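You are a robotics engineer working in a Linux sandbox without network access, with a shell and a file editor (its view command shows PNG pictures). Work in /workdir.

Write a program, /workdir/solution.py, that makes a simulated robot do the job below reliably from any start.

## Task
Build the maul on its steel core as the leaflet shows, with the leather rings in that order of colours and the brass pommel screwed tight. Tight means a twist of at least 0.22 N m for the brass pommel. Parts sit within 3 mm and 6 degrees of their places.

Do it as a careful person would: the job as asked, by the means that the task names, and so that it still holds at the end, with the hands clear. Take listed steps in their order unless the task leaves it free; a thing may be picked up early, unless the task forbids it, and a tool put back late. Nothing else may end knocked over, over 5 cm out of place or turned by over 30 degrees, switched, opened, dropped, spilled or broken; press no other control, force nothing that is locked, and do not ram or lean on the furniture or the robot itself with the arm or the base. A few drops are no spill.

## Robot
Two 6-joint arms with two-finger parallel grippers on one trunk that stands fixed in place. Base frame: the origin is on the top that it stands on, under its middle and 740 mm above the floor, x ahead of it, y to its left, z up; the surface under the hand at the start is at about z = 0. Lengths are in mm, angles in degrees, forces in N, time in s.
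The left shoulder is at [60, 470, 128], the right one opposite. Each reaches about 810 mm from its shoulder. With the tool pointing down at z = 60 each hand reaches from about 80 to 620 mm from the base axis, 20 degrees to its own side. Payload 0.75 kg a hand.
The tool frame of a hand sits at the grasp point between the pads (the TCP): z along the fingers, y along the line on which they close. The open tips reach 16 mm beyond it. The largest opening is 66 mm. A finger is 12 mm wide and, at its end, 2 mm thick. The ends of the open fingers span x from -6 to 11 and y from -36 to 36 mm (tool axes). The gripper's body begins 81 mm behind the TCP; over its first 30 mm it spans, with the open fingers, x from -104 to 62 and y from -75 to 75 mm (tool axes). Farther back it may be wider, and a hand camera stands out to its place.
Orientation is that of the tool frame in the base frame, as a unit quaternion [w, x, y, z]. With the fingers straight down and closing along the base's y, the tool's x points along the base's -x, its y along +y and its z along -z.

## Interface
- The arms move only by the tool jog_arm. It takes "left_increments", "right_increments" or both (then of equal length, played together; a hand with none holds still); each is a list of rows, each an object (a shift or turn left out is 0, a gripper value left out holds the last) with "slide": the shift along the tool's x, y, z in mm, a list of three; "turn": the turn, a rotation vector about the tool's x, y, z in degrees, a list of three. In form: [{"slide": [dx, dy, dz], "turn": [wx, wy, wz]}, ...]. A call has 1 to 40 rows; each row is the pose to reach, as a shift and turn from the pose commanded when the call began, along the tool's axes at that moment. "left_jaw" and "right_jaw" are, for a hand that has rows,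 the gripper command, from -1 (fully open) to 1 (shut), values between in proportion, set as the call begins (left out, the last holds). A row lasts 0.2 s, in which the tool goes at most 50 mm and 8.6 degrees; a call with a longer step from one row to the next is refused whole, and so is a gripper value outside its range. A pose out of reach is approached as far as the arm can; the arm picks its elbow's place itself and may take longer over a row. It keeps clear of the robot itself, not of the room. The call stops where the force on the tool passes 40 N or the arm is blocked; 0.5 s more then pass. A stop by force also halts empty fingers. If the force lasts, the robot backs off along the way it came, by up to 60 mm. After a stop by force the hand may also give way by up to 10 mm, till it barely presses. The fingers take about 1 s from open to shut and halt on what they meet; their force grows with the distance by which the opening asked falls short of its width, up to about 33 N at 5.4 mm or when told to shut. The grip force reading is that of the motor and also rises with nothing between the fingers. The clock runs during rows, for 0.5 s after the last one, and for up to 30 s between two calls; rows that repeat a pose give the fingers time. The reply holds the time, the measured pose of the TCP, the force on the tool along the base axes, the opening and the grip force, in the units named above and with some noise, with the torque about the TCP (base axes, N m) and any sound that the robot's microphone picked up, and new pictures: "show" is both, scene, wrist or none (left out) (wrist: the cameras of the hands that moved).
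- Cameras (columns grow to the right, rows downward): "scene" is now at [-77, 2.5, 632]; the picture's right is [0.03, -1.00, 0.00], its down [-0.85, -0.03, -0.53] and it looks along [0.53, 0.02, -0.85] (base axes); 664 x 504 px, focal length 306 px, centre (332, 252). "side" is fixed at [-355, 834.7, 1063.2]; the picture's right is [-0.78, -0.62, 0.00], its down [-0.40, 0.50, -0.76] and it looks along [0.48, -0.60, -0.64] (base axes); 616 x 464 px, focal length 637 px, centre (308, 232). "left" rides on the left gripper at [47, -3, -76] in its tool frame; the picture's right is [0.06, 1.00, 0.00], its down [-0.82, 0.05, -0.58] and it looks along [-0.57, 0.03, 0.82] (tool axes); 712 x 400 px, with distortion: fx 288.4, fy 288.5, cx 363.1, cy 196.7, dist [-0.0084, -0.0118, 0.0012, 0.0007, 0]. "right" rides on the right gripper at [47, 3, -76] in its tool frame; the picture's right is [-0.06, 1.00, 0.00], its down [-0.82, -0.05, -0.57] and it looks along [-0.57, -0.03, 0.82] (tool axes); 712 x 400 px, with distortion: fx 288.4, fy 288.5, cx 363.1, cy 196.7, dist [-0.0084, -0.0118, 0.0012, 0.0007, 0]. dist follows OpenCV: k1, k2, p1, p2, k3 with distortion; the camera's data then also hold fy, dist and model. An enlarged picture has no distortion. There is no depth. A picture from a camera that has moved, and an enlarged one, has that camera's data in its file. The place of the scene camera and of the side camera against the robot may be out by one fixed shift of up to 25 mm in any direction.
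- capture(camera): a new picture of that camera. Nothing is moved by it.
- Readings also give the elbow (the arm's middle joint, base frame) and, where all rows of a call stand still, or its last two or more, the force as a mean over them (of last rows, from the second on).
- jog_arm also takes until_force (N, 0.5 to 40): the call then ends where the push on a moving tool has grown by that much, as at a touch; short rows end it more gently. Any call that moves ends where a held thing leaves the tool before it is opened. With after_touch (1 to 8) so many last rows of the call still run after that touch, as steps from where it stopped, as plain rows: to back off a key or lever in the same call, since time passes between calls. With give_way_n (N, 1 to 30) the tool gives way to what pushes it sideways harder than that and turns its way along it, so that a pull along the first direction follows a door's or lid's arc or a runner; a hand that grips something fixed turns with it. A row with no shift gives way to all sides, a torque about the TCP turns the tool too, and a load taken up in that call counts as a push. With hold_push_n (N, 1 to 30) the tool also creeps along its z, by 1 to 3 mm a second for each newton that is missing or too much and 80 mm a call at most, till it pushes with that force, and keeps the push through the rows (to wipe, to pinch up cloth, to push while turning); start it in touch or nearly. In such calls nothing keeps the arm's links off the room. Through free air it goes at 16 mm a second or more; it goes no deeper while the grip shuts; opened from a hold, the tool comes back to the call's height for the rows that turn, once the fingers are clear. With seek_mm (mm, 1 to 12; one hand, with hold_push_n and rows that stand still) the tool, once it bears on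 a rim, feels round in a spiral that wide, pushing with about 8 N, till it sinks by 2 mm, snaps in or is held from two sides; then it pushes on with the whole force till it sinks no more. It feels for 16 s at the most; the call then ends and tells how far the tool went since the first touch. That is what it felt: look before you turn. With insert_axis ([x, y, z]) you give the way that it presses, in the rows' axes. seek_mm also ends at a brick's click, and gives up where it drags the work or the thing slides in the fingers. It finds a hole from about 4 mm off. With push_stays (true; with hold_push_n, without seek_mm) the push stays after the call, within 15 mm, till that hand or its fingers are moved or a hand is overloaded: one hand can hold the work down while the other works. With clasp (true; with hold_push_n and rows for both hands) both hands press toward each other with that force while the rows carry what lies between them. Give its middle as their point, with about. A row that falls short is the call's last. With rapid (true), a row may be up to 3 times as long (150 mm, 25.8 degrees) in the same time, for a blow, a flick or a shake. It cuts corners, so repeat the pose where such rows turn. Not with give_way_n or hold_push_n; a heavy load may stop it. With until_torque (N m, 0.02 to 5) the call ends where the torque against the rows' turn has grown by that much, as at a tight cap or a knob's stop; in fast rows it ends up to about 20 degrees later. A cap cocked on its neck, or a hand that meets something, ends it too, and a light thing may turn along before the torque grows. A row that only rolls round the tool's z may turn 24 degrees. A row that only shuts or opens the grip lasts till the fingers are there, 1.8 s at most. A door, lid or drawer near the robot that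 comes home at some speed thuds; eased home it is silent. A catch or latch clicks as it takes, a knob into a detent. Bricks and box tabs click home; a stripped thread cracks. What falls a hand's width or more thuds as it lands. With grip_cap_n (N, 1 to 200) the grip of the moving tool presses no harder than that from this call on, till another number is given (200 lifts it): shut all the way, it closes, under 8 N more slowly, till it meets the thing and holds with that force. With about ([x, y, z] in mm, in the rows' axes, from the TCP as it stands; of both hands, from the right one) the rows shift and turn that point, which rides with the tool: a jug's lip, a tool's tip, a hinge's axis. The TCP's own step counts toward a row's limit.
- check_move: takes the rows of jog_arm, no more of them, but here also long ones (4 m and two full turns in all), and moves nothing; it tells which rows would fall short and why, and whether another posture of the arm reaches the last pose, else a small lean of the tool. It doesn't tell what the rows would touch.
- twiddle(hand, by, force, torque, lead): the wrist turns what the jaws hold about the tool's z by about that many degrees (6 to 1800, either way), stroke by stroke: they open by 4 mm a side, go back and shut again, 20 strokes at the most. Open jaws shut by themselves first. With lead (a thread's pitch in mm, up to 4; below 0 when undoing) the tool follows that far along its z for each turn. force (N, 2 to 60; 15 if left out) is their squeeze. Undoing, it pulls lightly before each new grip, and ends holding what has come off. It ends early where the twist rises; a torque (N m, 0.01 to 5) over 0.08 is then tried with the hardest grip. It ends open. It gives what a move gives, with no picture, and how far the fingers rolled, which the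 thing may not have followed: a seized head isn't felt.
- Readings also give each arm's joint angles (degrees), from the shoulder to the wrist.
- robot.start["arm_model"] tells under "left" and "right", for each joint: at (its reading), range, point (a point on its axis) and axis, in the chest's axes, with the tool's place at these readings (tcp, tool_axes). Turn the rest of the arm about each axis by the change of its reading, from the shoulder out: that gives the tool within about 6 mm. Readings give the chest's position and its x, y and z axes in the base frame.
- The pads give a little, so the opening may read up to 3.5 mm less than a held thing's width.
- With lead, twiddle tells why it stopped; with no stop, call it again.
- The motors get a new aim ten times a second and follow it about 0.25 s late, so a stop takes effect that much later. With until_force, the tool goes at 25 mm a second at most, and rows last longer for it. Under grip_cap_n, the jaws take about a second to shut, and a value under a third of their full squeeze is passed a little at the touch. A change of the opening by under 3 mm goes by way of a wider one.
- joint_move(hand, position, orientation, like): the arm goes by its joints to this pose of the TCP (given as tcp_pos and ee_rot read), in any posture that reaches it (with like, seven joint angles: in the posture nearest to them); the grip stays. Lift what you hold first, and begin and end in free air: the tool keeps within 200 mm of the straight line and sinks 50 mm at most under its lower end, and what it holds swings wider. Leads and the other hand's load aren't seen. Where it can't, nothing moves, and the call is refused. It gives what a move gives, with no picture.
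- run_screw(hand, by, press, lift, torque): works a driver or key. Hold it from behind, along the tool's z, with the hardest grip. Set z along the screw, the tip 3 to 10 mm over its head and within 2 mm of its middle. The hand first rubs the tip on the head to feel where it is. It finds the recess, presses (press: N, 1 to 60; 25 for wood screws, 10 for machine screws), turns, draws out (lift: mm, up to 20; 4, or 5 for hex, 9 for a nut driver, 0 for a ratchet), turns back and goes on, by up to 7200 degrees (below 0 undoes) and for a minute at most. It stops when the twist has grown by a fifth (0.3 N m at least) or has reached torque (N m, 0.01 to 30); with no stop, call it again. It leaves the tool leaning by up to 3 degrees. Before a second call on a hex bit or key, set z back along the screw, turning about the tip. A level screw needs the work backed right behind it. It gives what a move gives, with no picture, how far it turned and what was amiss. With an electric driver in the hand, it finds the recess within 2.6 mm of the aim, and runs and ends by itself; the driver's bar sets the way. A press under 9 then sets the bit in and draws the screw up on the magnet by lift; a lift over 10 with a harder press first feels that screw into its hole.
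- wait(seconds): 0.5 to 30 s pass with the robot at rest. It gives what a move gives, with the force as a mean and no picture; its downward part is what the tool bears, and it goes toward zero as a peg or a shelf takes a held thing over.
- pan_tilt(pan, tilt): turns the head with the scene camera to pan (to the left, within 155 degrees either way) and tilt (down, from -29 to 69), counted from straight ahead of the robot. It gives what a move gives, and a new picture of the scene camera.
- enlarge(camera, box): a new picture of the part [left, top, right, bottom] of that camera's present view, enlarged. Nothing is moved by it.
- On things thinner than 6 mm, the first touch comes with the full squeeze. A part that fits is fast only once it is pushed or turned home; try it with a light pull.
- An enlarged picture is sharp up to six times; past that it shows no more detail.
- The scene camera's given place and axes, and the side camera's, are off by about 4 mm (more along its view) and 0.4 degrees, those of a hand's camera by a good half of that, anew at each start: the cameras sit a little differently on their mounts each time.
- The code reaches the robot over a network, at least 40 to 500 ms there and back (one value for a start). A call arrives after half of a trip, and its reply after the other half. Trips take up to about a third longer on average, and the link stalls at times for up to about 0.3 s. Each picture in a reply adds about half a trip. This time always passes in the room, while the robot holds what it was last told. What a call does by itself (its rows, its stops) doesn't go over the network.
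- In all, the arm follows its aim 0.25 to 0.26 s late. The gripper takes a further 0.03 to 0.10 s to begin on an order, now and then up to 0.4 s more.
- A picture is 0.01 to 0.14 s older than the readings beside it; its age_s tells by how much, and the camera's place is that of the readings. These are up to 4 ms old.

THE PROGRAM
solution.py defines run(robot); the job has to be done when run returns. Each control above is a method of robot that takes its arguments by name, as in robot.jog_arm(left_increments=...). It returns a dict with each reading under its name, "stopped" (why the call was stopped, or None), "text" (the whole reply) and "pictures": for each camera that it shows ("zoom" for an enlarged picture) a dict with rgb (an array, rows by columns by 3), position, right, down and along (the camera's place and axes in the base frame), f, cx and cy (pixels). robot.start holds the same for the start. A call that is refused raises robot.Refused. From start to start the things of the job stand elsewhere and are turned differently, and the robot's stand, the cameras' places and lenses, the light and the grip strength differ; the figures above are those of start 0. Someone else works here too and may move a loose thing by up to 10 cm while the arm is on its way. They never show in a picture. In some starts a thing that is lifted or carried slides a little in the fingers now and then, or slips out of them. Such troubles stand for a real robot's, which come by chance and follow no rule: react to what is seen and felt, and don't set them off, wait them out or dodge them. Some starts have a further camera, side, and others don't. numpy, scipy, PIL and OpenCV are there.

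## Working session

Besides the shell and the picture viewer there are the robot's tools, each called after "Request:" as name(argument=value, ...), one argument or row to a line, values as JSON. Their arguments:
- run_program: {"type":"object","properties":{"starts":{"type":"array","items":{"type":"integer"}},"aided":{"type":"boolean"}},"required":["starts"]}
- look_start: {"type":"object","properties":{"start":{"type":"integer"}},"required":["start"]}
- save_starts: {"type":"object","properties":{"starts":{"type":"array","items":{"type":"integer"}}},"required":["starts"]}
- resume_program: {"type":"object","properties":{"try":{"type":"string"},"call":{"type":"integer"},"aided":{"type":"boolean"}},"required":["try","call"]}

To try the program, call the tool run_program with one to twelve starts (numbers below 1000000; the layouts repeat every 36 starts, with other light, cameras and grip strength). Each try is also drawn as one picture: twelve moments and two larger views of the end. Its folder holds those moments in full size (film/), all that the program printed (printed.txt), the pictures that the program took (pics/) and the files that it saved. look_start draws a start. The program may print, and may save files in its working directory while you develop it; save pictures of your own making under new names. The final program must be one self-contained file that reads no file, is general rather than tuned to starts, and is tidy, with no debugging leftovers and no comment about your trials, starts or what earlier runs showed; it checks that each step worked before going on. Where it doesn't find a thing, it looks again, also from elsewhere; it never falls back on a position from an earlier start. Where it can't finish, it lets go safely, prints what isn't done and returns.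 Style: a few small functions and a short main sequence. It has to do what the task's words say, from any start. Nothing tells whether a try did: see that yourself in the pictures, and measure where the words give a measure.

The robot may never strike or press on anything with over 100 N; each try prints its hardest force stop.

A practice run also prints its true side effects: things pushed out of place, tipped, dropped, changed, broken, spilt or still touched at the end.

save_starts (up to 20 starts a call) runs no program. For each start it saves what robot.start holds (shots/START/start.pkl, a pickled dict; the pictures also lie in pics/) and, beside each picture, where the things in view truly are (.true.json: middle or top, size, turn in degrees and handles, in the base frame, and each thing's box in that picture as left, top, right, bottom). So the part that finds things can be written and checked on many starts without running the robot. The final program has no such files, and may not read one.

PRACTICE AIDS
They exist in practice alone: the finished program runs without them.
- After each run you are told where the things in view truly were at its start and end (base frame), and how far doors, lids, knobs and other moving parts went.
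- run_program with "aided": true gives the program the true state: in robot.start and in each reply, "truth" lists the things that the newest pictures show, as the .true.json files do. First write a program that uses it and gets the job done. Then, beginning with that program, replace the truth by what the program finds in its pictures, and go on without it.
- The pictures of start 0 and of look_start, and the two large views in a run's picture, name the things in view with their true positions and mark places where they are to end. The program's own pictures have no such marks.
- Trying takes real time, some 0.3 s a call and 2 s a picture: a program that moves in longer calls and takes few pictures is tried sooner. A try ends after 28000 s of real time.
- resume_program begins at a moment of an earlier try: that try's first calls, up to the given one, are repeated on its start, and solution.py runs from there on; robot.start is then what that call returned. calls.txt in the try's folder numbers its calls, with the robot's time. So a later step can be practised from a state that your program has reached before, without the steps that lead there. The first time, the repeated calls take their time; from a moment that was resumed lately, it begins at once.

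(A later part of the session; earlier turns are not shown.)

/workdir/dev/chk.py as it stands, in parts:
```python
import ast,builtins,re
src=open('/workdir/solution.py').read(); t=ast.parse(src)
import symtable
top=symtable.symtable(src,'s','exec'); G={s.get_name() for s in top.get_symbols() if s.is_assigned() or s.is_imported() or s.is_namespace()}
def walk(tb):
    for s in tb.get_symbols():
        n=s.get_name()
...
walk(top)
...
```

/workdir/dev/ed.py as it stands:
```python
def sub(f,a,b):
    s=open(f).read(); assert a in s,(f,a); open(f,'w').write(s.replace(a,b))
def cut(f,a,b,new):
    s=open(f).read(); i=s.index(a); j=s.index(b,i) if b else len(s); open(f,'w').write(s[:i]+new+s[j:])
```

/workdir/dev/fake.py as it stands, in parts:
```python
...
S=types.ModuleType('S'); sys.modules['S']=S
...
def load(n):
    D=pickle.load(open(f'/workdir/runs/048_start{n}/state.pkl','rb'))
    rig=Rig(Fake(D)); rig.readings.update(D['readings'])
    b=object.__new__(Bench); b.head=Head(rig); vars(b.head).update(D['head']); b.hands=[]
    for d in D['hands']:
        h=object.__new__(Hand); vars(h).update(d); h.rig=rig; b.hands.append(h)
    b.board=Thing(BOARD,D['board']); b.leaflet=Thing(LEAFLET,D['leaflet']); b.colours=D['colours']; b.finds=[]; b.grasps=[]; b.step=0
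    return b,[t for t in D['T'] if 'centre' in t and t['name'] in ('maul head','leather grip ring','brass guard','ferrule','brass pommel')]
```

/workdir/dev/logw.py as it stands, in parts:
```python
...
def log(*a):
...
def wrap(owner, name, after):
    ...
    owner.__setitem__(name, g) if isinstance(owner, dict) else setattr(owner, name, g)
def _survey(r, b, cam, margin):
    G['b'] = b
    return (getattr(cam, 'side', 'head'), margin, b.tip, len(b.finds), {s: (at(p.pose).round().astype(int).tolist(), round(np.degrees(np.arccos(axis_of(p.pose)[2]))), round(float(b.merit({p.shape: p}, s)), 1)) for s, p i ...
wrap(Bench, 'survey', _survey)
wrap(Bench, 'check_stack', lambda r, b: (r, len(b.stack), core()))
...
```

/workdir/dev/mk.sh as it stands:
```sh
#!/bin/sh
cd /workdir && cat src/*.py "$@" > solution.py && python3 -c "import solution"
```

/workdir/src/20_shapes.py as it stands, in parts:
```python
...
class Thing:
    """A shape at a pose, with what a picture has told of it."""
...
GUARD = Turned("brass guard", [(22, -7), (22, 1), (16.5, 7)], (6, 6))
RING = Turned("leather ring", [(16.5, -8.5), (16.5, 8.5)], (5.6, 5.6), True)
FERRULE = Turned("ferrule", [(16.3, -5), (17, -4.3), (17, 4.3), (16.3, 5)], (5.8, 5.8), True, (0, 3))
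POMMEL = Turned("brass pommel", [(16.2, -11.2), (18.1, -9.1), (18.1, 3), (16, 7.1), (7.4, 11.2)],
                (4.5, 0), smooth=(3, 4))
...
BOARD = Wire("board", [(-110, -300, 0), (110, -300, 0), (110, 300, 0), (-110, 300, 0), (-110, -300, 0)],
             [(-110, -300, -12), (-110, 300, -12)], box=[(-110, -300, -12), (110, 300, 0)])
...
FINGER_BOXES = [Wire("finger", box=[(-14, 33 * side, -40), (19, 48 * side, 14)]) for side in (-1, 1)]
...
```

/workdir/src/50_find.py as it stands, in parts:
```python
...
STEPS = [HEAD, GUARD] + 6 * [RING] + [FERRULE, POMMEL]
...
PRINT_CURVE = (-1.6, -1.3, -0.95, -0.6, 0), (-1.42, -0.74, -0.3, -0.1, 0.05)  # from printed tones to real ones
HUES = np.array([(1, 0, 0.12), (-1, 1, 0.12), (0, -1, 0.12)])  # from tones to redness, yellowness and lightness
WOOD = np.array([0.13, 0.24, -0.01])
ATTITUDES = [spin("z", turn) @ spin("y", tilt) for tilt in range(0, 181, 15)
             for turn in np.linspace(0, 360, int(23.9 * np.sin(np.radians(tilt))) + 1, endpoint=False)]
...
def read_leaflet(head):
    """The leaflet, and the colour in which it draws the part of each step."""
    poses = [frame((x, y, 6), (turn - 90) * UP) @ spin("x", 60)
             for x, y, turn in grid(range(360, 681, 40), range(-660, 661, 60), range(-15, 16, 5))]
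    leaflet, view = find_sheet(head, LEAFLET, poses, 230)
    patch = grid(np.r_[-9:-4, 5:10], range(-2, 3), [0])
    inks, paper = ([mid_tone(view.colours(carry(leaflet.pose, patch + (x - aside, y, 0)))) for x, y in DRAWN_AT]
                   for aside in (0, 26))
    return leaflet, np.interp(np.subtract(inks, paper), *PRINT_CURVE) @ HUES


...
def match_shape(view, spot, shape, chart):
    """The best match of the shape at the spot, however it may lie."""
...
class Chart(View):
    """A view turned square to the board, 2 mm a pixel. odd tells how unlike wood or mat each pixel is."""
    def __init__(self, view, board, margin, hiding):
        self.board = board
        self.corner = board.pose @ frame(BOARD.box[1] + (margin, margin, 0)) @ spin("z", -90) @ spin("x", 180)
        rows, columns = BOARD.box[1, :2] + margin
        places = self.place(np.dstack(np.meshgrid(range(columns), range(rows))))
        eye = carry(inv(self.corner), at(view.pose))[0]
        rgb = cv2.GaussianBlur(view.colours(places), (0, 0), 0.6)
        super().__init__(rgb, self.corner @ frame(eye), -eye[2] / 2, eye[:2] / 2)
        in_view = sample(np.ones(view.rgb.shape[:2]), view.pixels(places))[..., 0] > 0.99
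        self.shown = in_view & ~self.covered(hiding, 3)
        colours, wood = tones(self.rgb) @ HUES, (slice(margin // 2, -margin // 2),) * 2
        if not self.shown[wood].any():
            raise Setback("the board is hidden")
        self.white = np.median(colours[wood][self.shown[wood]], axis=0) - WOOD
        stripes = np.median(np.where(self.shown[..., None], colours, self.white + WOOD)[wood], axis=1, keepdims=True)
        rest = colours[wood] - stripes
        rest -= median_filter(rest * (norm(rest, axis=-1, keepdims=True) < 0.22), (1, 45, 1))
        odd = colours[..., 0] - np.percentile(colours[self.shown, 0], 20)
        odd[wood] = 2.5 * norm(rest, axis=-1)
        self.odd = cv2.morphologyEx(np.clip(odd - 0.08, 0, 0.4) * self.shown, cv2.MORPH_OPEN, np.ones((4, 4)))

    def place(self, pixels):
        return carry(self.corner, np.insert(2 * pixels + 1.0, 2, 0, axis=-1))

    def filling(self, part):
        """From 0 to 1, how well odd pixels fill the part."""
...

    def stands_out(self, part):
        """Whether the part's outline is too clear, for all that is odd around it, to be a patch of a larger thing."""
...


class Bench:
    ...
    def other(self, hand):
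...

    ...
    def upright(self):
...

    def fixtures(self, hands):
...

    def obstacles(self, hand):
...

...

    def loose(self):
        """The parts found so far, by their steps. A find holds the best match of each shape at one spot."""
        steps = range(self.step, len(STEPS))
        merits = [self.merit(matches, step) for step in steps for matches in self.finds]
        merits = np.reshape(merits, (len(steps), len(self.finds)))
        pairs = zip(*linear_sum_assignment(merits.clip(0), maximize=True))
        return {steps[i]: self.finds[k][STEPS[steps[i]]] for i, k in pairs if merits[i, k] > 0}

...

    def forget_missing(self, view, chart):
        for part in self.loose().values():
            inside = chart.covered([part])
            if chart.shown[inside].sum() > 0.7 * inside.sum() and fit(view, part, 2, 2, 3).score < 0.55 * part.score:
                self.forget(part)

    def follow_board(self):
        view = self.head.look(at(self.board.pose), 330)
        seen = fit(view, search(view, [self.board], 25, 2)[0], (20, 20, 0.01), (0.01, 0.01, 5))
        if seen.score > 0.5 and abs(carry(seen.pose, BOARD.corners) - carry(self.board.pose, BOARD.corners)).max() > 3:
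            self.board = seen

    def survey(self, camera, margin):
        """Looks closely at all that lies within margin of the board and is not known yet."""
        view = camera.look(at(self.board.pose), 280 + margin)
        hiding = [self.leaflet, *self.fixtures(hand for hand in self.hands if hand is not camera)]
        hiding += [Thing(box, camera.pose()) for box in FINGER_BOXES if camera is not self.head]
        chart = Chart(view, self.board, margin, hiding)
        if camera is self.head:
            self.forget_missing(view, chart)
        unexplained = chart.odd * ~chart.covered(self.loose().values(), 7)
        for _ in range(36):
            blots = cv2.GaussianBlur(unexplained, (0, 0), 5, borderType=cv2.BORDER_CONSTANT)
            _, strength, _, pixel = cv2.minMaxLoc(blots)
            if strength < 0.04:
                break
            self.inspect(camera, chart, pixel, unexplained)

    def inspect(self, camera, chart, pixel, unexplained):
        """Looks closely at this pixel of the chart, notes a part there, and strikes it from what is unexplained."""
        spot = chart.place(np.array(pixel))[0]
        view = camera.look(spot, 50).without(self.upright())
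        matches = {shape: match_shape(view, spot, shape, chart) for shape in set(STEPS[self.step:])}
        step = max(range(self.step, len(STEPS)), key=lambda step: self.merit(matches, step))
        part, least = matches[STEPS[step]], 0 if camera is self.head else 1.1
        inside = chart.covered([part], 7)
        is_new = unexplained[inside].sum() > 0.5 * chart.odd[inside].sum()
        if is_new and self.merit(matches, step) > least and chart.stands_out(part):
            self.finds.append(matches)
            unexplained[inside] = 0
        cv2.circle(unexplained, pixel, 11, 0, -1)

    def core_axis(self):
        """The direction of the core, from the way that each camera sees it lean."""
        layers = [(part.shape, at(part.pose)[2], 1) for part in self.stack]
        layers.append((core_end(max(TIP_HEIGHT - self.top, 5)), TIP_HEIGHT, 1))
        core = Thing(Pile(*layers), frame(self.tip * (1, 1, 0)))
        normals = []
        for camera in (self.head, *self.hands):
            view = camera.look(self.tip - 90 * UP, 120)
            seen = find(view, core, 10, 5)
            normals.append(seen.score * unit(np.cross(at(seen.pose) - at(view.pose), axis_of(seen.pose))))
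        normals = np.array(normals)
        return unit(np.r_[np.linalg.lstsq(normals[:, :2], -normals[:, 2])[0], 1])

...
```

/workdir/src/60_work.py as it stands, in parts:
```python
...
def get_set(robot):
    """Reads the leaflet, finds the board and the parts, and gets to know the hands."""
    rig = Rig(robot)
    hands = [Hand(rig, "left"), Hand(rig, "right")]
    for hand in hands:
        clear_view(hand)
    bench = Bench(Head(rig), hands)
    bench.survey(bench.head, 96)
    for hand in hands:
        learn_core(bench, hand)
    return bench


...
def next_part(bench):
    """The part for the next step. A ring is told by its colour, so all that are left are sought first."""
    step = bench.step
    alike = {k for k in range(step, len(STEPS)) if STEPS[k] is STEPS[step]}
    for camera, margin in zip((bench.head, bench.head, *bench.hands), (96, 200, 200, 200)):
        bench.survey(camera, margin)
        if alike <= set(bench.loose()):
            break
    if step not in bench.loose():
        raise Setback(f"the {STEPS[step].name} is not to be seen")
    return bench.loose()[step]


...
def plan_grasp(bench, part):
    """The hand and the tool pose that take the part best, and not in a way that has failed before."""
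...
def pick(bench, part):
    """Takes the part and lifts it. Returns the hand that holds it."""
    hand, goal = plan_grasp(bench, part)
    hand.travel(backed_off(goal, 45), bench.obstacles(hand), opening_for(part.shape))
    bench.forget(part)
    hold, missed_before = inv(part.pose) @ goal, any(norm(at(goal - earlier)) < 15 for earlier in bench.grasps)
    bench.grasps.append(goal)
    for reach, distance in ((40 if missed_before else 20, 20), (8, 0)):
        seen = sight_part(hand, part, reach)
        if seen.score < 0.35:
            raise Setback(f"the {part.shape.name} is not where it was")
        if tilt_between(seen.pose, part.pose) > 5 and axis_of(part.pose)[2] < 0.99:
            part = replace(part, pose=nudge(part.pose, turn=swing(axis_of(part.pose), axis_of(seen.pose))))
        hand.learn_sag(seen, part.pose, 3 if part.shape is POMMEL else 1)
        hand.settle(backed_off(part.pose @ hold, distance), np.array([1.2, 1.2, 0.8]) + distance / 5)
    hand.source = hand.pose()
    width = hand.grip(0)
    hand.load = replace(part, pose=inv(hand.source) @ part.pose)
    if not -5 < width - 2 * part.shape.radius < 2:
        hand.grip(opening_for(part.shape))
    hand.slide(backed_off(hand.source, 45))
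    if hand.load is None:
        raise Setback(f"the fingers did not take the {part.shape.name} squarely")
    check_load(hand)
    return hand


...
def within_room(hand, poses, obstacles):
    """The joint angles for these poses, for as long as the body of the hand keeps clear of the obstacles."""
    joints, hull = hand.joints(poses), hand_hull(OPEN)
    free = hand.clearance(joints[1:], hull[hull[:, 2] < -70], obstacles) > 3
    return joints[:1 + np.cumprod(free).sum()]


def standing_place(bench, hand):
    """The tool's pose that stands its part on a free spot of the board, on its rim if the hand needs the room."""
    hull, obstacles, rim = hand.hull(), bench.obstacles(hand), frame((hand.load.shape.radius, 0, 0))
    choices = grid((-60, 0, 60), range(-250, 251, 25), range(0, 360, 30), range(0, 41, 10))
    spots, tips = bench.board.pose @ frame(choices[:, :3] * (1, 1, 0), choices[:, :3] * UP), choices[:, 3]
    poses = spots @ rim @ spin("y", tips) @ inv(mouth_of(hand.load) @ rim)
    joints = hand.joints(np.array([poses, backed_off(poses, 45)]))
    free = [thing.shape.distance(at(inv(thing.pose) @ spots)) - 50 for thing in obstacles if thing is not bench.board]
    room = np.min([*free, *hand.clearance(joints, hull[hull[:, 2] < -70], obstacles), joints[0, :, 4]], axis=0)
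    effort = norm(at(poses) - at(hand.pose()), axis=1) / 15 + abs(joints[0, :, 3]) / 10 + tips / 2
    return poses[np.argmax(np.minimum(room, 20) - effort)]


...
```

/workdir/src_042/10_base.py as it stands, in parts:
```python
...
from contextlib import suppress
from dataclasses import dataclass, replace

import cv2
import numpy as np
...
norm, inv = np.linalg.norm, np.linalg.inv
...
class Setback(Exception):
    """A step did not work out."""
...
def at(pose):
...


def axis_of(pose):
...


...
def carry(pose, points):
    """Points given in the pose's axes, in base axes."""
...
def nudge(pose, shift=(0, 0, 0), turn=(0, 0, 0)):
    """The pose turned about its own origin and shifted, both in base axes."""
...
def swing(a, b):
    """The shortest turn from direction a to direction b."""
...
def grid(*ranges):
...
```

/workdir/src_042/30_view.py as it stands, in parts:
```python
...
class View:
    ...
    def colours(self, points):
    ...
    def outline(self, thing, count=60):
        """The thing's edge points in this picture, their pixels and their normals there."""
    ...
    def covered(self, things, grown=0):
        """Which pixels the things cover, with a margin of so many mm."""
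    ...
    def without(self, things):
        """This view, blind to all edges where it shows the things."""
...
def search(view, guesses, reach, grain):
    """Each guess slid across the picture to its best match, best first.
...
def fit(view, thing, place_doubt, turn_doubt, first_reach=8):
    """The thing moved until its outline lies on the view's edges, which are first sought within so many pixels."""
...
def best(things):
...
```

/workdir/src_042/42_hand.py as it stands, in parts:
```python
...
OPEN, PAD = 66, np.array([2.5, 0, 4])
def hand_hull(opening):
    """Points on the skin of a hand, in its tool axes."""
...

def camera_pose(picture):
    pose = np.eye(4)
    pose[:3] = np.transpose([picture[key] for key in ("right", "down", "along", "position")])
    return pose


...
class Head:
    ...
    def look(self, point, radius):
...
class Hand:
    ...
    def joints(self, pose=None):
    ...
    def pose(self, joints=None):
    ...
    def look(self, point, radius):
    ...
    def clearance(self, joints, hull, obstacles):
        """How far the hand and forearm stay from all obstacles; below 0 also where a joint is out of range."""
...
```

```bash
cd /workdir && grep survey runs/049_start24/log.txt | tail -3 | cut -c1-200; grep survey runs/049_start124/log.txt | sed -n 6,7p | cut -c1-400; cp -r src src_049; python3 - <<'EOF'
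exec(open('dev/ed.py').read())
f='src/50_find.py'
sub(f,'''WOOD = np.array([0.13, 0.24, -0.01])
''','''WOOD, MAT_REDNESS = np.array([0.13, 0.24, -0.01]), -0.37
GLOSS = np.array([0.18, 0.12, -0.12])  # by how much polished brass looks deeper than its ink
SURE = 1.1  # the merit of a find that needs no second look
''')
sub(f,'''    return leaflet, np.interp(np.subtract(inks, paper), *PRINT_CURVE) @ HUES
''','''    brass = [shape in (GUARD, POMMEL) for shape in STEPS]
    return leaflet, np.interp(np.subtract(inks, paper), *PRINT_CURVE) @ HUES + np.outer(brass, GLOSS)
''')
cut(f,'''        self.white = np.median(colours[wood]''','''    def place(self''','''        plain = np.median(colours[wood][self.shown[wood]], axis=0)
        stripes = np.median(np.where(self.shown[..., None], colours, plain)[wood], axis=1, keepdims=True)
        rest = colours[wood] - stripes
        rest -= median_filter(rest * (norm(rest, axis=-1, keepdims=True) < 0.22), (1, 45, 1))
        mat = np.percentile(colours[self.shown, 0], 20)
        self.white = np.r_[mat - MAT_REDNESS, (plain - WOOD)[1:]]
        odd = colours[..., 0] - mat
        odd[wood] = 2.5 * norm(rest, axis=-1)
        odd = cv2.morphologyEx(np.clip(odd - 0.08, 0, 0.4), cv2.MORPH_TOPHAT, np.ones((1, 75)))
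        self.odd = cv2.morphologyEx(odd * self.shown, cv2.MORPH_OPEN, np.ones((4, 4)))

''')
sub(f,'''    def loose(self):
''','''    def loose(self, least=0):
''')
sub(f,"if merits[i, k] > 0}","if merits[i, k] > least}")
cut(f,'''    def forget_missing(''','''    def core_axis''','''    def forget_missing(self, view, chart):
        """Keeps only the finds that stand for a part which is hidden in this view or still shows in it."""
        still_there = []
        for part in self.loose().values():
            inside = chart.covered([part])
            if chart.shown[inside].sum() <= 0.7 * inside.sum() or fit(view, part, 2, 2, 3).score > 0.55 * part.score:
                still_there.append(part)
        self.finds = [matches for matches in self.finds if set(matches.values()) & set(still_there)]

    def follow_board(self):
        view = self.head.look(at(self.board.pose), 330)
        seen = fit(view, search(view, [self.board], 25, 2)[0], (20, 20, 0.01), (0.01, 0.01, 5))
        if seen.score > 0.5 and abs(carry(seen.pose, BOARD.corners) - carry(self.board.pose, BOARD.corners)).max() > 3:
            self.board = seen

    def survey(self, margin):
        """Brings the finds up to date with all that the scene camera shows within margin of the board."""
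        view = self.head.look(at(self.board.pose), 280 + margin)
        chart = Chart(view, self.board, margin, [self.leaflet, *self.fixtures(self.hands)])
        self.forget_missing(view, chart)
        self.explain(chart, self.head, 0)

    def survey_from(self, hand, margin):
        """Adds the sure finds that this hand's camera shows, once it is set right by the board's outline."""
        camera, view = copy(hand), hand.look(at(self.board.pose), 280 + margin)
        guesses = [Thing(BOARD, pose) for pose in nudge(self.board.pose, turn=grid((-2, 0, 2), [0], (-2, 0, 2)))]
        seen = best(fit(view, match, 10, 2, 5) for match in search(view, guesses, 15, 2))
        camera.lens_fix = inv(hand.pose()) @ self.board.pose @ inv(seen.pose) @ hand.pose() @ hand.lens_fix
        view.pose = self.board.pose @ inv(seen.pose) @ view.pose
        hiding = [self.leaflet, *self.fixtures([self.other(hand)]), *(Thing(box, hand.pose()) for box in FINGER_BOXES)]
        self.explain(Chart(view, self.board, margin, hiding), camera, SURE)

    def explain(self, chart, camera, least):
        """Looks closely at the odd spots of the chart that no find of the least merit explains yet."""
        unexplained = chart.odd * ~chart.covered(self.loose(least).values(), 7)
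        for _ in range(36):
            blots = cv2.GaussianBlur(unexplained, (0, 0), 5, borderType=cv2.BORDER_CONSTANT)
            _, strength, _, pixel = cv2.minMaxLoc(blots)
            if strength < 0.04:
                break
            spot = chart.place(np.array(pixel))[0]
            view = camera.look(spot, 50).without(self.upright())
            matches = {shape: match_shape(view, spot, shape, chart) for shape in set(STEPS[self.step:])}
            merit, step = max((self.merit(matches, step), step) for step in range(self.step, len(STEPS)))
            inside = chart.covered([matches[STEPS[step]]], 7)
            is_new = unexplained[inside].sum() > 0.5 * chart.odd[inside].sum()
            if is_new and merit > least and chart.stands_out(matches[STEPS[step]]):
                self.finds.append(matches)
                unexplained[inside] = 0
            cv2.circle(unexplained, pixel, 11, 0, -1)

''')
sub('src/10_base.py','from dataclasses','from copy import copy\nfrom dataclasses')
w='src/60_work.py'
sub(w,"bench.survey(bench.head, 96)\n    for hand","bench.survey(96)\n    for hand")
cut(w,'''    for camera, margin in zip(''','''    if step not in''','''    bench.survey(96)
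    for camera in (bench.head, *bench.hands):
        if alike <= set(bench.loose(SURE)):
            break
        bench.survey(200) if camera is bench.head else bench.survey_from(camera, 200)
''')
EOF
cat > dev/s4.py <<'EOF'
exec(open('/workdir/dev/fake.py').read())
np.set_printoptions(precision=2)
NAMES = {'head': 'maul head', 'leather ring': 'leather grip ring'}
def err(p):
    d,t=min(((norm(at(p.pose)-t['centre']),t) for t in T),key=lambda e:e[0])
    return f'{d:.0f}' if t['name']==NAMES.get(p.shape.name,p.shape.name) and d<22 else f'FALSE{at(p.pose).round()}'
def show(tag): print(N,tag,len(b.finds),*[f'{s}:{b.merit({p.shape:p},s):.1f}/{err(p)}' for s,p in b.loose().items()],flush=True)
for N in sys.argv[1:]:
    b,T=load(N); b.survey(96); show('head')
    for h in b.hands:
        b.finds=[]; b.survey_from(h,200); show(h.side)
EOF
export OMP_NUM_THREADS=1 OPENBLAS_NUM_THREADS=1; python3 dev/s4.py 20 21 22 23 > /tmp/a.txt & python3 dev/s4.py 24 27 28 31 > /tmp/b.txt; wait; cat /tmp/a.txt /tmp/b.txt
```

```text
 360  703.5   survey head 96 [310.1  55.5 231. ] 2 {8: ([195, -71, 8], 11, 1.5), 9: ([398, -123, 23], 0, 1.0)}
 383  747.6   survey head 96 [310.1  55.5 231. ] 2 {8: ([196, -69, 14], 41, 1.7), 9: ([398, -123, 23], 0, 1.0)}
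 418  816.8   survey head 96 [310.1  55.5 231. ] 1 {9: ([398, -123, 23], 0, 1.0)}
 164  225.2   survey left 200 [360.6  55.  231. ] 8 {2: ([438, 60, 20], 0, 1.8), 3: ([372, -24, 20], 0, 2.3), 4: ([243, 182, 17], 37, 2.1), 5: ([471, 139, 20], 0, 2.5), 6: ([379, 111, 20], 0, 1.3), 7: ([218, 284, 8], 0, 2.1), 8: ([398, -90, 17], 0, 1.7), 9: ([461, -144, 23], 0, 1.0)}
 201  326.5   survey head 96 [360.6  55.  231. ] 7 {3: ([372, -24, 20], 0, 2.3), 4: ([243, 182, 17], 37, 2.1), 5: ([471, 139, 20], 0, 2.5), 6: ([379, 111, 20], 0, 1.3), 7: ([218, 284, 8], 0, 2.1), 8: ([398, -90, 17], 0, 1.7), 9: ([461, -144, 23], 0, 1.0)}
20 head 10 0:2.4/1 1:2.5/1 2:2.0/1 3:2.4/2 4:1.7/1 5:2.1/1 6:2.0/2 7:1.8/2 8:1.6/1 9:1.0/1
20 left 8 0:1.5/3 1:1.7/3 2:1.5/3 3:1.8/1 4:1.7/3 5:2.0/3 6:1.8/4 8:1.6/2
20 right 8 0:1.7/4 1:1.9/3 2:1.4/2 3:1.7/4 4:1.3/2 5:2.1/2 6:1.4/2 8:1.9/2
21 head 10 0:3.1/3 1:1.7/4 2:2.0/2 3:2.2/1 4:1.4/3 5:2.3/2 6:1.8/1 7:2.0/2 8:1.7/2 9:0.9/3
21 left 5 1:1.8/4 2:1.8/4 3:1.3/3 7:1.6/4 8:2.1/3
21 right 7 1:1.7/4 2:1.6/2 3:1.9/2 4:1.1/2 6:1.8/1 7:1.9/2 8:1.9/2
22 head 10 0:2.7/3 1:2.3/2 2:1.8/1 3:2.4/3 4:2.1/2 5:2.3/2 6:1.8/3 7:1.7/3 8:1.5/2 9:1.0/2
22 left 6 2:1.5/3 3:2.1/4 4:1.6/2 6:1.6/3 7:1.9/3 8:2.0/4
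22 right 7 0:1.2/3 1:1.7/3 3:1.8/5 4:1.3/2 5:1.7/1 6:1.3/5 7:1.9/5
23 head 10 0:2.9/3 1:2.1/3 2:2.0/4 3:2.2/2 4:1.8/2 5:2.2/3 6:1.5/2 7:2.1/2 8:1.9/3 9:1.4/2
23 left 6 1:1.9/1 2:1.4/1 3:2.0/1 6:1.3/2 7:1.9/1 9:1.4/1
23 right 8 1:2.0/3 2:1.5/4 3:2.1/2 4:1.3/2 5:1.6/3 6:1.4/1 7:1.6/1 9:1.2/2
24 head 10 0:2.3/0 1:1.9/0 2:2.1/1 3:1.2/1 4:1.5/1 5:2.2/1 6:1.6/1 7:2.1/1 8:1.5/1 9:1.2/1
24 left 9 0:1.9/4 1:1.9/4 2:1.8/2 3:1.8/3 4:1.2/12 5:1.3/4 6:1.1/3 7:1.9/4 9:1.1/2
24 right 4 0:1.1/1 3:1.8/3 6:1.3/3 7:1.5/1
27 head 11 0:2.8/1 1:2.0/1 2:2.2/1 3:2.2/1 4:2.2/1 5:2.3/1 6:2.0/1 7:2.0/1 8:2.0/0 9:1.1/1
27 left 5 1:1.5/2 2:1.9/3 3:1.9/3 5:2.1/3 8:1.4/4
27 right 8 1:2.0/3 2:1.8/2 3:2.1/3 4:1.9/3 5:1.3/2 6:1.7/3 7:1.6/2 8:1.2/2
28 head 10 0:2.0/2 1:2.3/1 2:2.0/2 3:2.3/2 4:1.6/2 5:2.2/2 6:1.0/FALSE[444. 100.  30.] 7:2.1/1 9:1.4/FALSE[ 487. -147.   11.]
28 left 5 0:2.7/2 1:2.1/2 3:1.5/2 4:1.4/2 5:1.9/1
28 right 8 0:1.6/3 1:1.4/FALSE[259. 495.  15.] 2:1.3/15 3:1.9/2 4:1.5/2 5:1.9/1 6:1.8/2 7:1.8/1
31 head 10 0:2.7/5 1:1.9/4 2:1.8/4 3:2.2/5 4:1.9/3 5:2.3/4 6:2.1/2 7:2.0/3 8:1.5/5 9:0.8/4
31 left 5 0:2.4/5 2:1.7/4 3:2.0/5 6:2.1/2 7:1.6/4
31 right 6 0:2.2/5 2:1.5/9 3:1.7/6 4:2.0/6 6:1.3/5 7:1.9/5
```

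```bash
cd /workdir && sed -i "s/b.colours=D\['colours'\]/b.colours=D['colours']+np.outer([s in (GUARD,POMMEL) for s in STEPS],GLOSS)/" dev/fake.py && python3 - <<'EOF'
s=open('dev/s4.py').read()
s=s[:s.index("for N in")]+'''for N in sys.argv[1:]:
    b,T=load(N); b.survey(96); show('head')
    b.survey(200); show('wide')
    for h in b.hands: b.survey_from(h,200)
    show('hands'); b.survey(96); show('again')
'''
open('dev/s4.py','w').write(s)
EOF
export OMP_NUM_THREADS=1 OPENBLAS_NUM_THREADS=1; python3 dev/s4.py 20 21 22 23 > /tmp/a.txt & python3 dev/s4.py 24 27 28 31 > /tmp/b.txt; wait; cat /tmp/a.txt /tmp/b.txt
```

```text
20 head 10 0:2.4/1 1:2.6/1 2:2.0/1 3:2.4/2 4:1.7/1 5:2.1/1 6:2.0/2 7:1.8/2 8:1.6/1 9:1.5/1
20 wide 11 0:2.4/1 1:2.6/1 2:2.0/1 3:2.4/2 4:1.7/1 5:2.1/1 6:2.0/2 7:1.8/2 8:1.6/1 9:1.5/1
20 hands 11 0:2.4/1 1:2.6/1 2:2.0/1 3:2.4/2 4:1.7/1 5:2.1/1 6:2.0/2 7:1.8/2 8:1.6/1 9:1.5/1
20 again 10 0:2.4/1 1:2.6/1 2:2.0/1 3:2.4/2 4:1.7/1 5:2.1/1 6:2.0/2 7:1.8/2 8:1.6/1 9:1.5/1
21 head 10 0:3.1/3 1:2.2/4 2:2.0/2 3:2.2/1 4:1.4/3 5:2.3/2 6:1.8/1 7:2.0/2 8:1.7/2 9:1.5/3
21 wide 11 0:3.1/3 1:2.2/4 2:2.0/2 3:2.2/1 4:1.4/3 5:2.3/2 6:1.8/1 7:2.0/2 8:1.7/2 9:1.5/3
21 hands 11 0:3.1/3 1:2.2/4 2:2.0/2 3:2.2/1 4:1.4/3 5:2.3/2 6:1.8/1 7:2.0/2 8:1.7/2 9:1.5/3
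21 again 10 0:3.1/3 1:2.2/4 2:2.0/2 3:2.2/1 4:1.4/3 5:2.3/2 6:1.8/1 7:2.0/2 8:1.7/2 9:1.5/3
22 head 10 0:2.7/3 1:2.8/2 2:1.8/1 3:2.4/3 4:2.1/2 5:2.3/2 6:1.8/3 7:1.7/3 8:1.5/2 9:1.5/2
22 wide 11 0:2.7/3 1:2.8/2 2:1.8/1 3:2.4/3 4:2.1/2 5:2.3/2 6:1.8/3 7:1.7/3 8:1.5/2 9:1.5/2
22 hands 11 0:2.7/3 1:2.8/2 2:1.8/1 3:2.4/3 4:2.1/2 5:2.3/2 6:1.8/3 7:1.7/3 8:1.5/2 9:1.5/2
22 again 10 0:2.7/3 1:2.8/2 2:1.8/1 3:2.4/3 4:2.1/2 5:2.3/2 6:1.8/3 7:1.7/3 8:1.5/2 9:1.5/2
23 head 10 0:2.9/3 1:2.6/3 2:2.0/4 3:2.2/2 4:1.8/2 5:2.2/3 6:1.5/2 7:2.1/2 8:1.9/3 9:1.5/2
23 wide 12 0:2.9/3 1:2.6/3 2:2.0/4 3:2.2/2 4:1.8/2 5:2.2/3 6:1.5/2 7:2.1/2 8:1.9/3 9:1.5/2
23 hands 12 0:2.9/3 1:2.6/3 2:2.0/4 3:2.2/2 4:1.8/2 5:2.2/3 6:1.5/2 7:2.1/2 8:1.9/3 9:1.5/2
23 again 10 0:2.9/3 1:2.6/3 2:2.0/4 3:2.2/2 4:1.8/2 5:2.2/3 6:1.5/2 7:2.1/2 8:1.9/3 9:1.5/2
24 head 10 0:2.3/0 1:1.6/0 2:2.1/1 3:1.2/1 4:1.5/1 5:2.2/1 6:1.6/1 7:2.1/1 8:1.5/1 9:1.7/1
24 wide 10 0:2.3/0 1:1.6/0 2:2.1/1 3:1.2/1 4:1.5/1 5:2.2/1 6:1.6/1 7:2.1/1 8:1.5/1 9:1.7/1
24 hands 10 0:2.3/0 1:1.6/0 2:2.1/1 3:1.2/1 4:1.5/1 5:2.2/1 6:1.6/1 7:2.1/1 8:1.5/1 9:1.7/1
24 again 10 0:2.3/0 1:1.6/0 2:2.1/1 3:1.2/1 4:1.5/1 5:2.2/1 6:1.6/1 7:2.1/1 8:1.5/1 9:1.7/1
27 head 11 0:2.8/1 1:2.5/1 2:2.2/1 3:2.2/1 4:2.2/1 5:2.3/1 6:2.0/1 7:2.0/1 8:2.0/0 9:1.6/1
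27 wide 13 0:2.8/1 1:2.5/1 2:2.2/1 3:2.2/1 4:2.2/1 5:2.3/1 6:2.0/1 7:2.0/1 8:2.0/0 9:1.6/1
27 hands 13 0:2.8/1 1:2.5/1 2:2.2/1 3:2.2/1 4:2.2/1 5:2.3/1 6:2.0/1 7:2.0/1 8:2.0/0 9:1.6/1
27 again 11 0:2.8/1 1:2.5/1 2:2.2/1 3:2.2/1 4:2.2/1 5:2.3/1 6:2.0/1 7:2.0/1 8:2.0/0 9:1.6/1
28 head 10 0:2.0/2 1:2.8/1 2:2.0/2 3:2.3/2 4:1.6/2 5:2.2/2 6:1.8/2 7:2.1/1 8:0.3/2 9:0.9/1
28 wide 10 0:2.0/2 1:2.8/1 2:2.0/2 3:2.3/2 4:1.6/2 5:2.2/2 6:1.8/2 7:2.1/1 8:0.3/2 9:0.9/1
28 hands 10 0:2.0/2 1:2.8/1 2:2.0/2 3:2.3/2 4:1.6/2 5:2.2/2 6:1.8/2 7:2.1/1 8:0.3/2 9:0.9/1
28 again 10 0:2.0/2 1:2.8/1 2:2.0/2 3:2.3/2 4:1.6/2 5:2.2/2 6:1.8/2 7:2.1/1 8:0.3/2 9:0.9/1
31 head 10 0:2.7/5 1:2.4/4 2:1.8/4 3:2.2/5 4:1.9/3 5:2.3/4 6:2.1/2 7:2.0/3 8:1.5/5 9:1.2/4
31 wide 10 0:2.7/5 1:2.4/4 2:1.8/4 3:2.2/5 4:1.9/3 5:2.3/4 6:2.1/2 7:2.0/3 8:1.5/5 9:1.2/4
31 hands 10 0:2.7/5 1:2.4/4 2:1.8/4 3:2.2/5 4:1.9/3 5:2.3/4 6:2.1/2 7:2.0/3 8:1.5/5 9:1.2/4
31 again 10 0:2.7/5 1:2.4/4 2:1.8/4 3:2.2/5 4:1.9/3 5:2.3/4 6:2.1/2 7:2.0/3 8:1.5/5 9:1.2/4
```

```bash
cd /workdir && cat > dev/s5.py <<'EOF'
exec(open('/workdir/dev/fake.py').read())
b,T=load(28); ims=[]
def ms(view,spot,shape,chart,_f=match_shape):
    p=_f(view,spot,shape,chart)
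    if shape is FERRULE and norm(spot[:2]-(474,111))<45:
        print(spot,at(p.pose),axis_of(p.pose)*57,p.score,np.log(max(p.evidence,1)/14),b.merit({shape:p},8),chart.filling(p),chart.stands_out(p))
        im=view.rgb.copy()
        for u,v in view.outline(p,40)[1]: cv2.circle(im,(int(u),int(v)),1,(255,0,255),-1)
        c=chart.rgb.copy(); c[~chart.shown]//=2
        ims.append(np.hstack([cv2.resize(x,(440,280)) for x in (im[...,::-1],c[...,::-1],np.dstack(3*[np.uint8(chart.odd*600)]))]))
    return p
S.match_shape=ms
b.survey(96)
for h in b.hands: b.survey_from(h,200)
cv2.imwrite('/tmp/m.png',np.vstack(ims))
EOF
python3 dev/s5.py
```

```text
[469.8 106.1  12. ] [474.2 109.3  13.2] [31.5 -1.9 47.5] 0.36611038 1.065857906953633 0.288544764715402 0.8776769606542454 True
[465.8 106.1  12. ] [476.2 114.3  14.9] [39.6 -1.9 41. ] 0.3384885 0.7583078390906091 -0.4579622934754357 0.7740170147517518 False
[459.7  78.1  12. ] [486.2  56.6  11.7] [24.6  6.3 51. ] 0.24170794 -0.5471539848247242 -2.677996852774433 0.741846018934822 False
[469.8 110.1  12. ] [476.1 110.4  15.1] [40.5 -0.7 40.1] 0.52830243 1.6492832626457319 0.9638773208312564 0.8056837517886606 True
```

View /tmp/m.png

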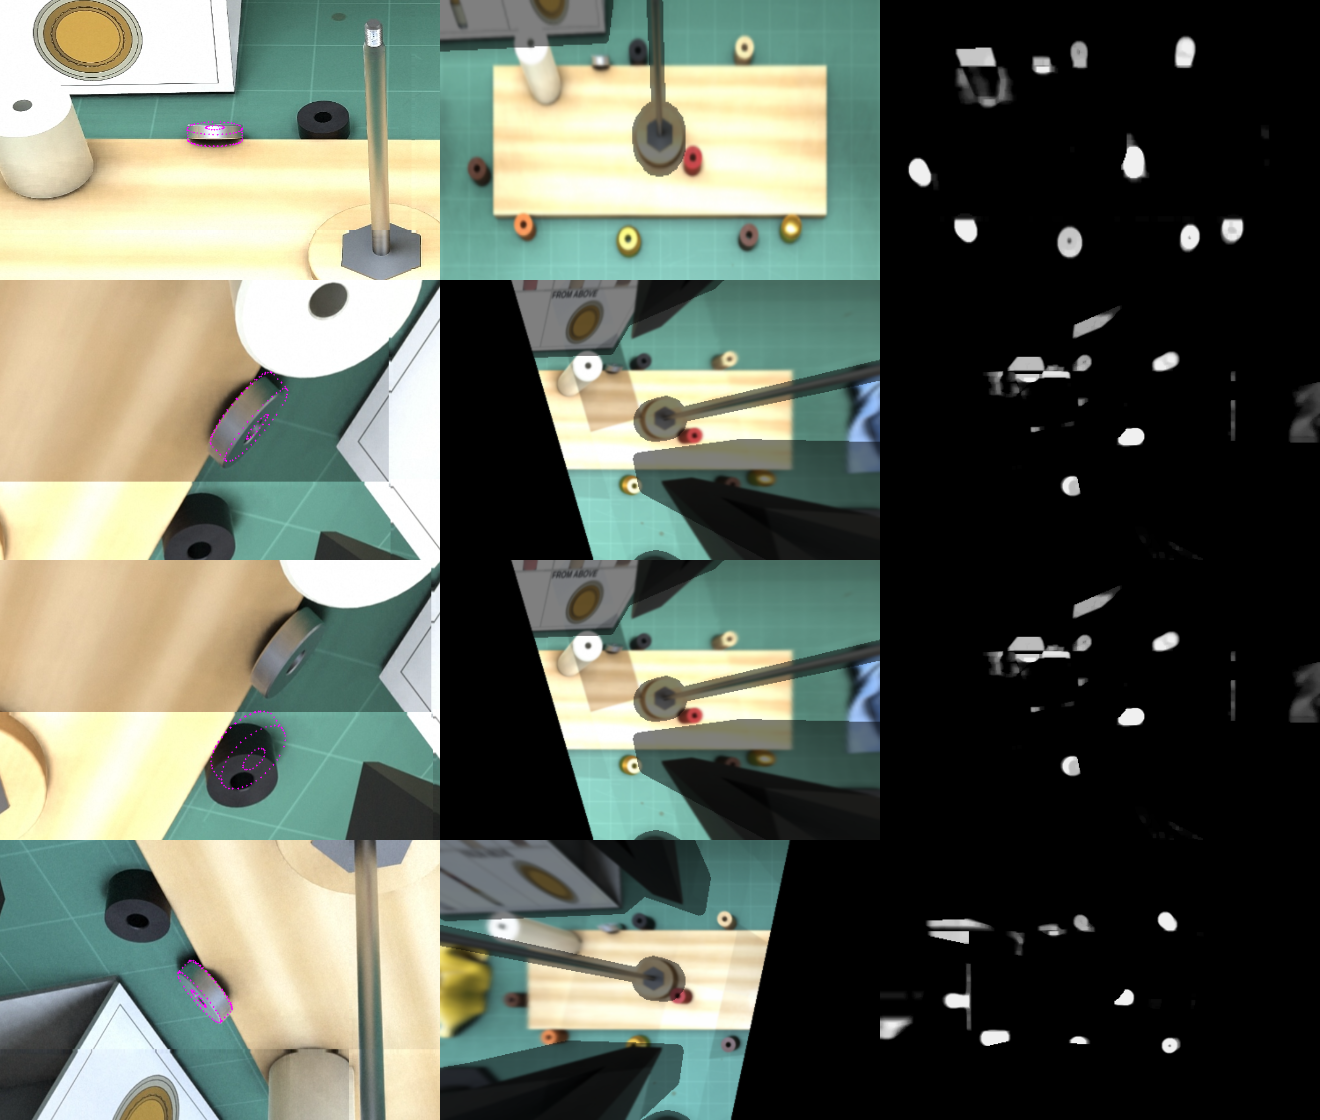

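```bash
cd /workdir && python3 - <<'EOF'
exec(open('dev/ed.py').read())
f='src/50_find.py'
cut(f,"GLOSS = ","ATTITUDES",'''GLOSS = {GUARD: (0.18, 0.12, -0.12), POMMEL: (0.18, 0.12, -0.12), FERRULE: (0, -0.02, -0.09)}  # metal against its ink
SURE = 1  # the merit of a find that needs no second look
NEAR, FAR = 96, 200  # how far round the board parts are sought, at first and at the most
''')
sub(f,'''    brass = [shape in (GUARD, POMMEL) for shape in STEPS]
    return leaflet, np.interp(np.subtract(inks, paper), *PRINT_CURVE) @ HUES + np.outer(brass, GLOSS)
''','''    gloss = [GLOSS.get(shape, (0, 0, 0)) for shape in STEPS]
    return leaflet, np.interp(np.subtract(inks, paper), *PRINT_CURVE) @ HUES + gloss
''')
sub(f,"def survey_from(self, hand, margin):","def survey_from(self, hand):")
sub(f,"hand.look(at(self.board.pose), 280 + margin)","hand.look(at(self.board.pose), 280 + FAR)")
sub(f,"Chart(view, self.board, margin, hiding), camera","Chart(view, self.board, FAR, hiding), camera")
sub('src/10_base.py','from dataclasses import dataclass, replace\n','from dataclasses import dataclass, replace\nfrom functools import partial\n')
w='src/60_work.py'
sub(w,"bench.survey(96)\n    for hand","bench.survey(NEAR)\n    for hand")
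cut(w,'''    bench.survey(96)\n''','''    if step not in''','''    surveys = [partial(bench.survey, margin) for margin in (NEAR, FAR)]
    surveys += [partial(bench.survey_from, hand) for hand in bench.hands]
    for survey in surveys:
        survey()
        if alike <= set(bench.loose(SURE)):
            break
''')
sub(w,'''            part = replace(part, pose=nudge(part.pose, turn=swing(axis_of(part.pose), axis_of(seen.pose))))
''','''            part = replace(part, pose=nudge(part.pose, turn=swing(axis_of(part.pose), axis_of(seen.pose))))
            if hand.clearance(hand.joints(part.pose @ hold), hand_body(), bench.obstacles(hand)) < -15:
                raise Setback(f"the {part.shape.name} lies otherwise than it seemed")
''')
sub(w,'''    joints, hull = hand.joints(poses), hand_hull(OPEN)
    free = hand.clearance(joints[1:], hull[hull[:, 2] < -70], obstacles) > 3
''','''    joints = hand.joints(poses)
    free = hand.clearance(joints[1:], hand_body(), obstacles) > 3
''')
sub(w,"    hull, obstacles, rim = hand.hull(), bench.obstacles(hand), frame","    obstacles, rim = bench.obstacles(hand), frame")
sub(w,"hand.clearance(joints, hull[hull[:, 2] < -70], obstacles), joints","hand.clearance(joints, hand_body(), obstacles), joints")
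sub('src/42_hand.py','''def camera_pose(''','''def hand_body():
    hull = hand_hull(OPEN)
    return hull[hull[:, 2] < -70]


def camera_pose(''')
sub('dev/fake.py',"np.outer([s in (GUARD,POMMEL) for s in STEPS],GLOSS)","[GLOSS.get(s,(0,0,0)) for s in STEPS]")
sub('dev/logw.py',"def _survey(r, b, cam, margin):","def _survey(r, b, cam):")
sub('dev/logw.py',"getattr(cam, 'side', 'head'), margin, b.tip","getattr(cam, 'side', 'head'), cam if isinstance(cam, int) else 200, b.tip")
sub('dev/logw.py',"wrap(Bench, 'survey', _survey)","wrap(Bench, 'survey', _survey); wrap(Bench, 'survey_from', _survey)")
s=open('dev/s4.py').read()
s=s[:s.index("for N in")]+'''for N in sys.argv[1:]:
    b,T=load(N); p=next_part(b); show('head'); b.step=0; SURE0=S.SURE
    for h in b.hands: b.survey_from(h)
    show('hands'); h,goal=plan_grasp(b,p); print(h.clearance(h.joints(goal),hand_body(),b.obstacles(h)))
'''
open('dev/s4.py','w').write(s)
EOF
dev/mk.sh; python3 dev/chk.py; export OMP_NUM_THREADS=1 OPENBLAS_NUM_THREADS=1; python3 dev/s4.py 24 > /tmp/a.txt & python3 dev/s4.py 28 > /tmp/b.txt; wait; cat /tmp/a.txt /tmp/b.txt; awk 'length>120' solution.py
```

```text
shadow frame turn
shadow nudge turn
shadow genexpr side
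shadow __init__ side
shadow find_board turn
shadow read_leaflet turn
undefined top self
24 head 10 0:2.3/0 1:1.6/0 2:2.1/1 3:1.2/1 4:1.5/1 5:2.2/1 6:1.6/1 7:2.1/1 8:1.8/1 9:1.7/1
24 hands 10 0:2.3/0 1:1.6/0 2:2.1/1 3:1.2/1 4:1.5/1 5:2.2/1 6:1.6/1 7:2.1/1 8:1.8/1 9:1.7/1
32.35927052457487
28 head 10 0:2.0/2 1:2.8/1 2:2.0/2 3:2.3/2 4:1.6/2 5:2.2/2 6:1.8/2 7:2.1/1 8:0.5/2 9:0.9/1
28 hands 13 0:2.0/2 1:2.8/1 2:2.0/2 3:2.3/2 4:1.6/2 5:2.2/2 6:1.8/2 7:2.1/1 8:1.2/2 9:0.9/1
22.92662412944007
```

```bash
cd /workdir && python3 - <<'EOF'
exec(open('dev/ed.py').read())
f='src/50_find.py'
sub(f,'''        odd = cv2.morphologyEx(np.clip(odd - 0.08, 0, 0.4), cv2.MORPH_TOPHAT, np.ones((1, 75)))
        self.odd = cv2.morphologyEx(odd * self.shown, cv2.MORPH_OPEN, np.ones((4, 4)))
''','''        odd = np.clip(odd - 0.08, 0, 0.4)
        front = odd[-margin // 2 - 2:-margin // 2 + 6, wood[1]]
        front -= np.minimum(front, np.median(front, axis=1, keepdims=True))
        self.odd = cv2.morphologyEx(odd * self.shown, cv2.MORPH_OPEN, np.ones((4, 4)))
''')
s=open('dev/s4.py').read()
s=s[:s.index("for N in")]+'''for N in sys.argv[1:]:
    b,T=load(N); b.survey(NEAR); show('head'); n=len(b.finds); b.survey(FAR); m=len(b.finds)
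    for h in b.hands: b.survey_from(h)
    print('  extra',n,m,len(b.finds))
    for k in b.finds:
        if not set(k.values())&set(b.loose().values()): print('   ',at(k[RING].pose).round(),np.round([b.merit(k,s) for s in range(10)],1))
'''
open('dev/s4.py','w').write(s)
EOF
export OMP_NUM_THREADS=1 OPENBLAS_NUM_THREADS=1; python3 dev/s4.py 20 21 22 23 > /tmp/a.txt & python3 dev/s4.py 24 27 28 31 > /tmp/b.txt; wait; cat /tmp/a.txt /tmp/b.txt
```

```text
20 head 10 0:2.5/1 1:2.6/1 2:2.0/1 3:2.4/2 4:1.8/1 5:2.1/1 6:2.0/2 7:1.8/2 8:1.9/1 9:1.5/1
  extra 10 11 11
    [ 361. -438.   18.] [-1.2 -0.9 -0.6 -0.9  0.  -0.8 -0.5 -0.6 -1.  -1.2]
21 head 10 0:3.1/3 1:2.3/4 2:2.0/2 3:2.2/1 4:1.4/3 5:2.2/2 6:1.8/1 7:2.0/2 8:1.9/2 9:1.5/3
  extra 10 10 10
22 head 10 0:3.0/3 1:2.8/2 2:1.8/1 3:2.4/3 4:2.1/2 5:2.2/2 6:1.8/3 7:1.7/3 8:1.8/2 9:1.5/2
  extra 10 10 10
23 head 10 0:3.2/3 1:2.6/3 2:2.0/4 3:2.2/2 4:1.8/2 5:2.2/3 6:1.5/2 7:2.1/2 8:1.7/3 9:1.5/2
  extra 10 10 10
24 head 10 0:2.3/0 1:1.6/0 2:2.1/1 3:1.2/1 4:1.5/1 5:2.2/1 6:1.6/1 7:2.1/1 8:1.8/7 9:1.7/1
  extra 10 10 11
    [ 53. 117.  18.] [-4.3 -0.4  0.4  0.3  1.1  0.   0.5  0.4 -4.1 -2.3]
27 head 11 0:2.8/1 1:2.5/1 2:2.2/1 3:2.2/1 4:2.2/1 5:2.3/1 6:2.0/1 7:2.0/1 8:2.1/0 9:1.6/1
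  extra 11 11 11
    [385. -18.  29.] [-1.7  0.3  0.3  0.6 -0.6 -0.1  1.1  0.2 -2.7 -1.1]
28 head 10 0:2.0/2 1:2.8/1 2:2.0/2 3:2.3/2 4:1.6/2 5:2.2/2 6:1.8/2 7:2.1/1 8:0.5/2 9:0.9/1
  extra 10 10 11
    [444. 100.  30.] [-0.8 -0.9  0.5  0.9 -0.4  0.2  1.   0.5  0.5  0.3]
31 head 10 0:2.7/5 1:2.4/4 2:1.8/4 3:2.2/5 4:1.9/3 5:2.3/4 6:2.1/2 7:2.0/3 8:1.9/5 9:1.2/4
  extra 10 10 10
```

```bash
cd /workdir && python3 - <<'EOF'
exec(open('dev/ed.py').read())
sub('src/50_find.py','''        front = odd[-margin // 2 - 2:-margin // 2 + 6, wood[1]]
        front -= np.minimum(front, np.median(front, axis=1, keepdims=True))
''','''        front_face = odd[-margin // 2 - 2:-margin // 2 + 6, wood[1]]
        front_face -= np.minimum(front_face, np.median(front_face, axis=1, keepdims=True))
''')
EOF
dev/mk.sh; python3 dev/chk.py | grep -v shadow; awk 'length>120' solution.py; wc -l solution.py; md5sum solution.py
```

```text
undefined top self
1452 solution.py
ae506aace79c9c9c74feefa63b73ecdf  solution.py
```

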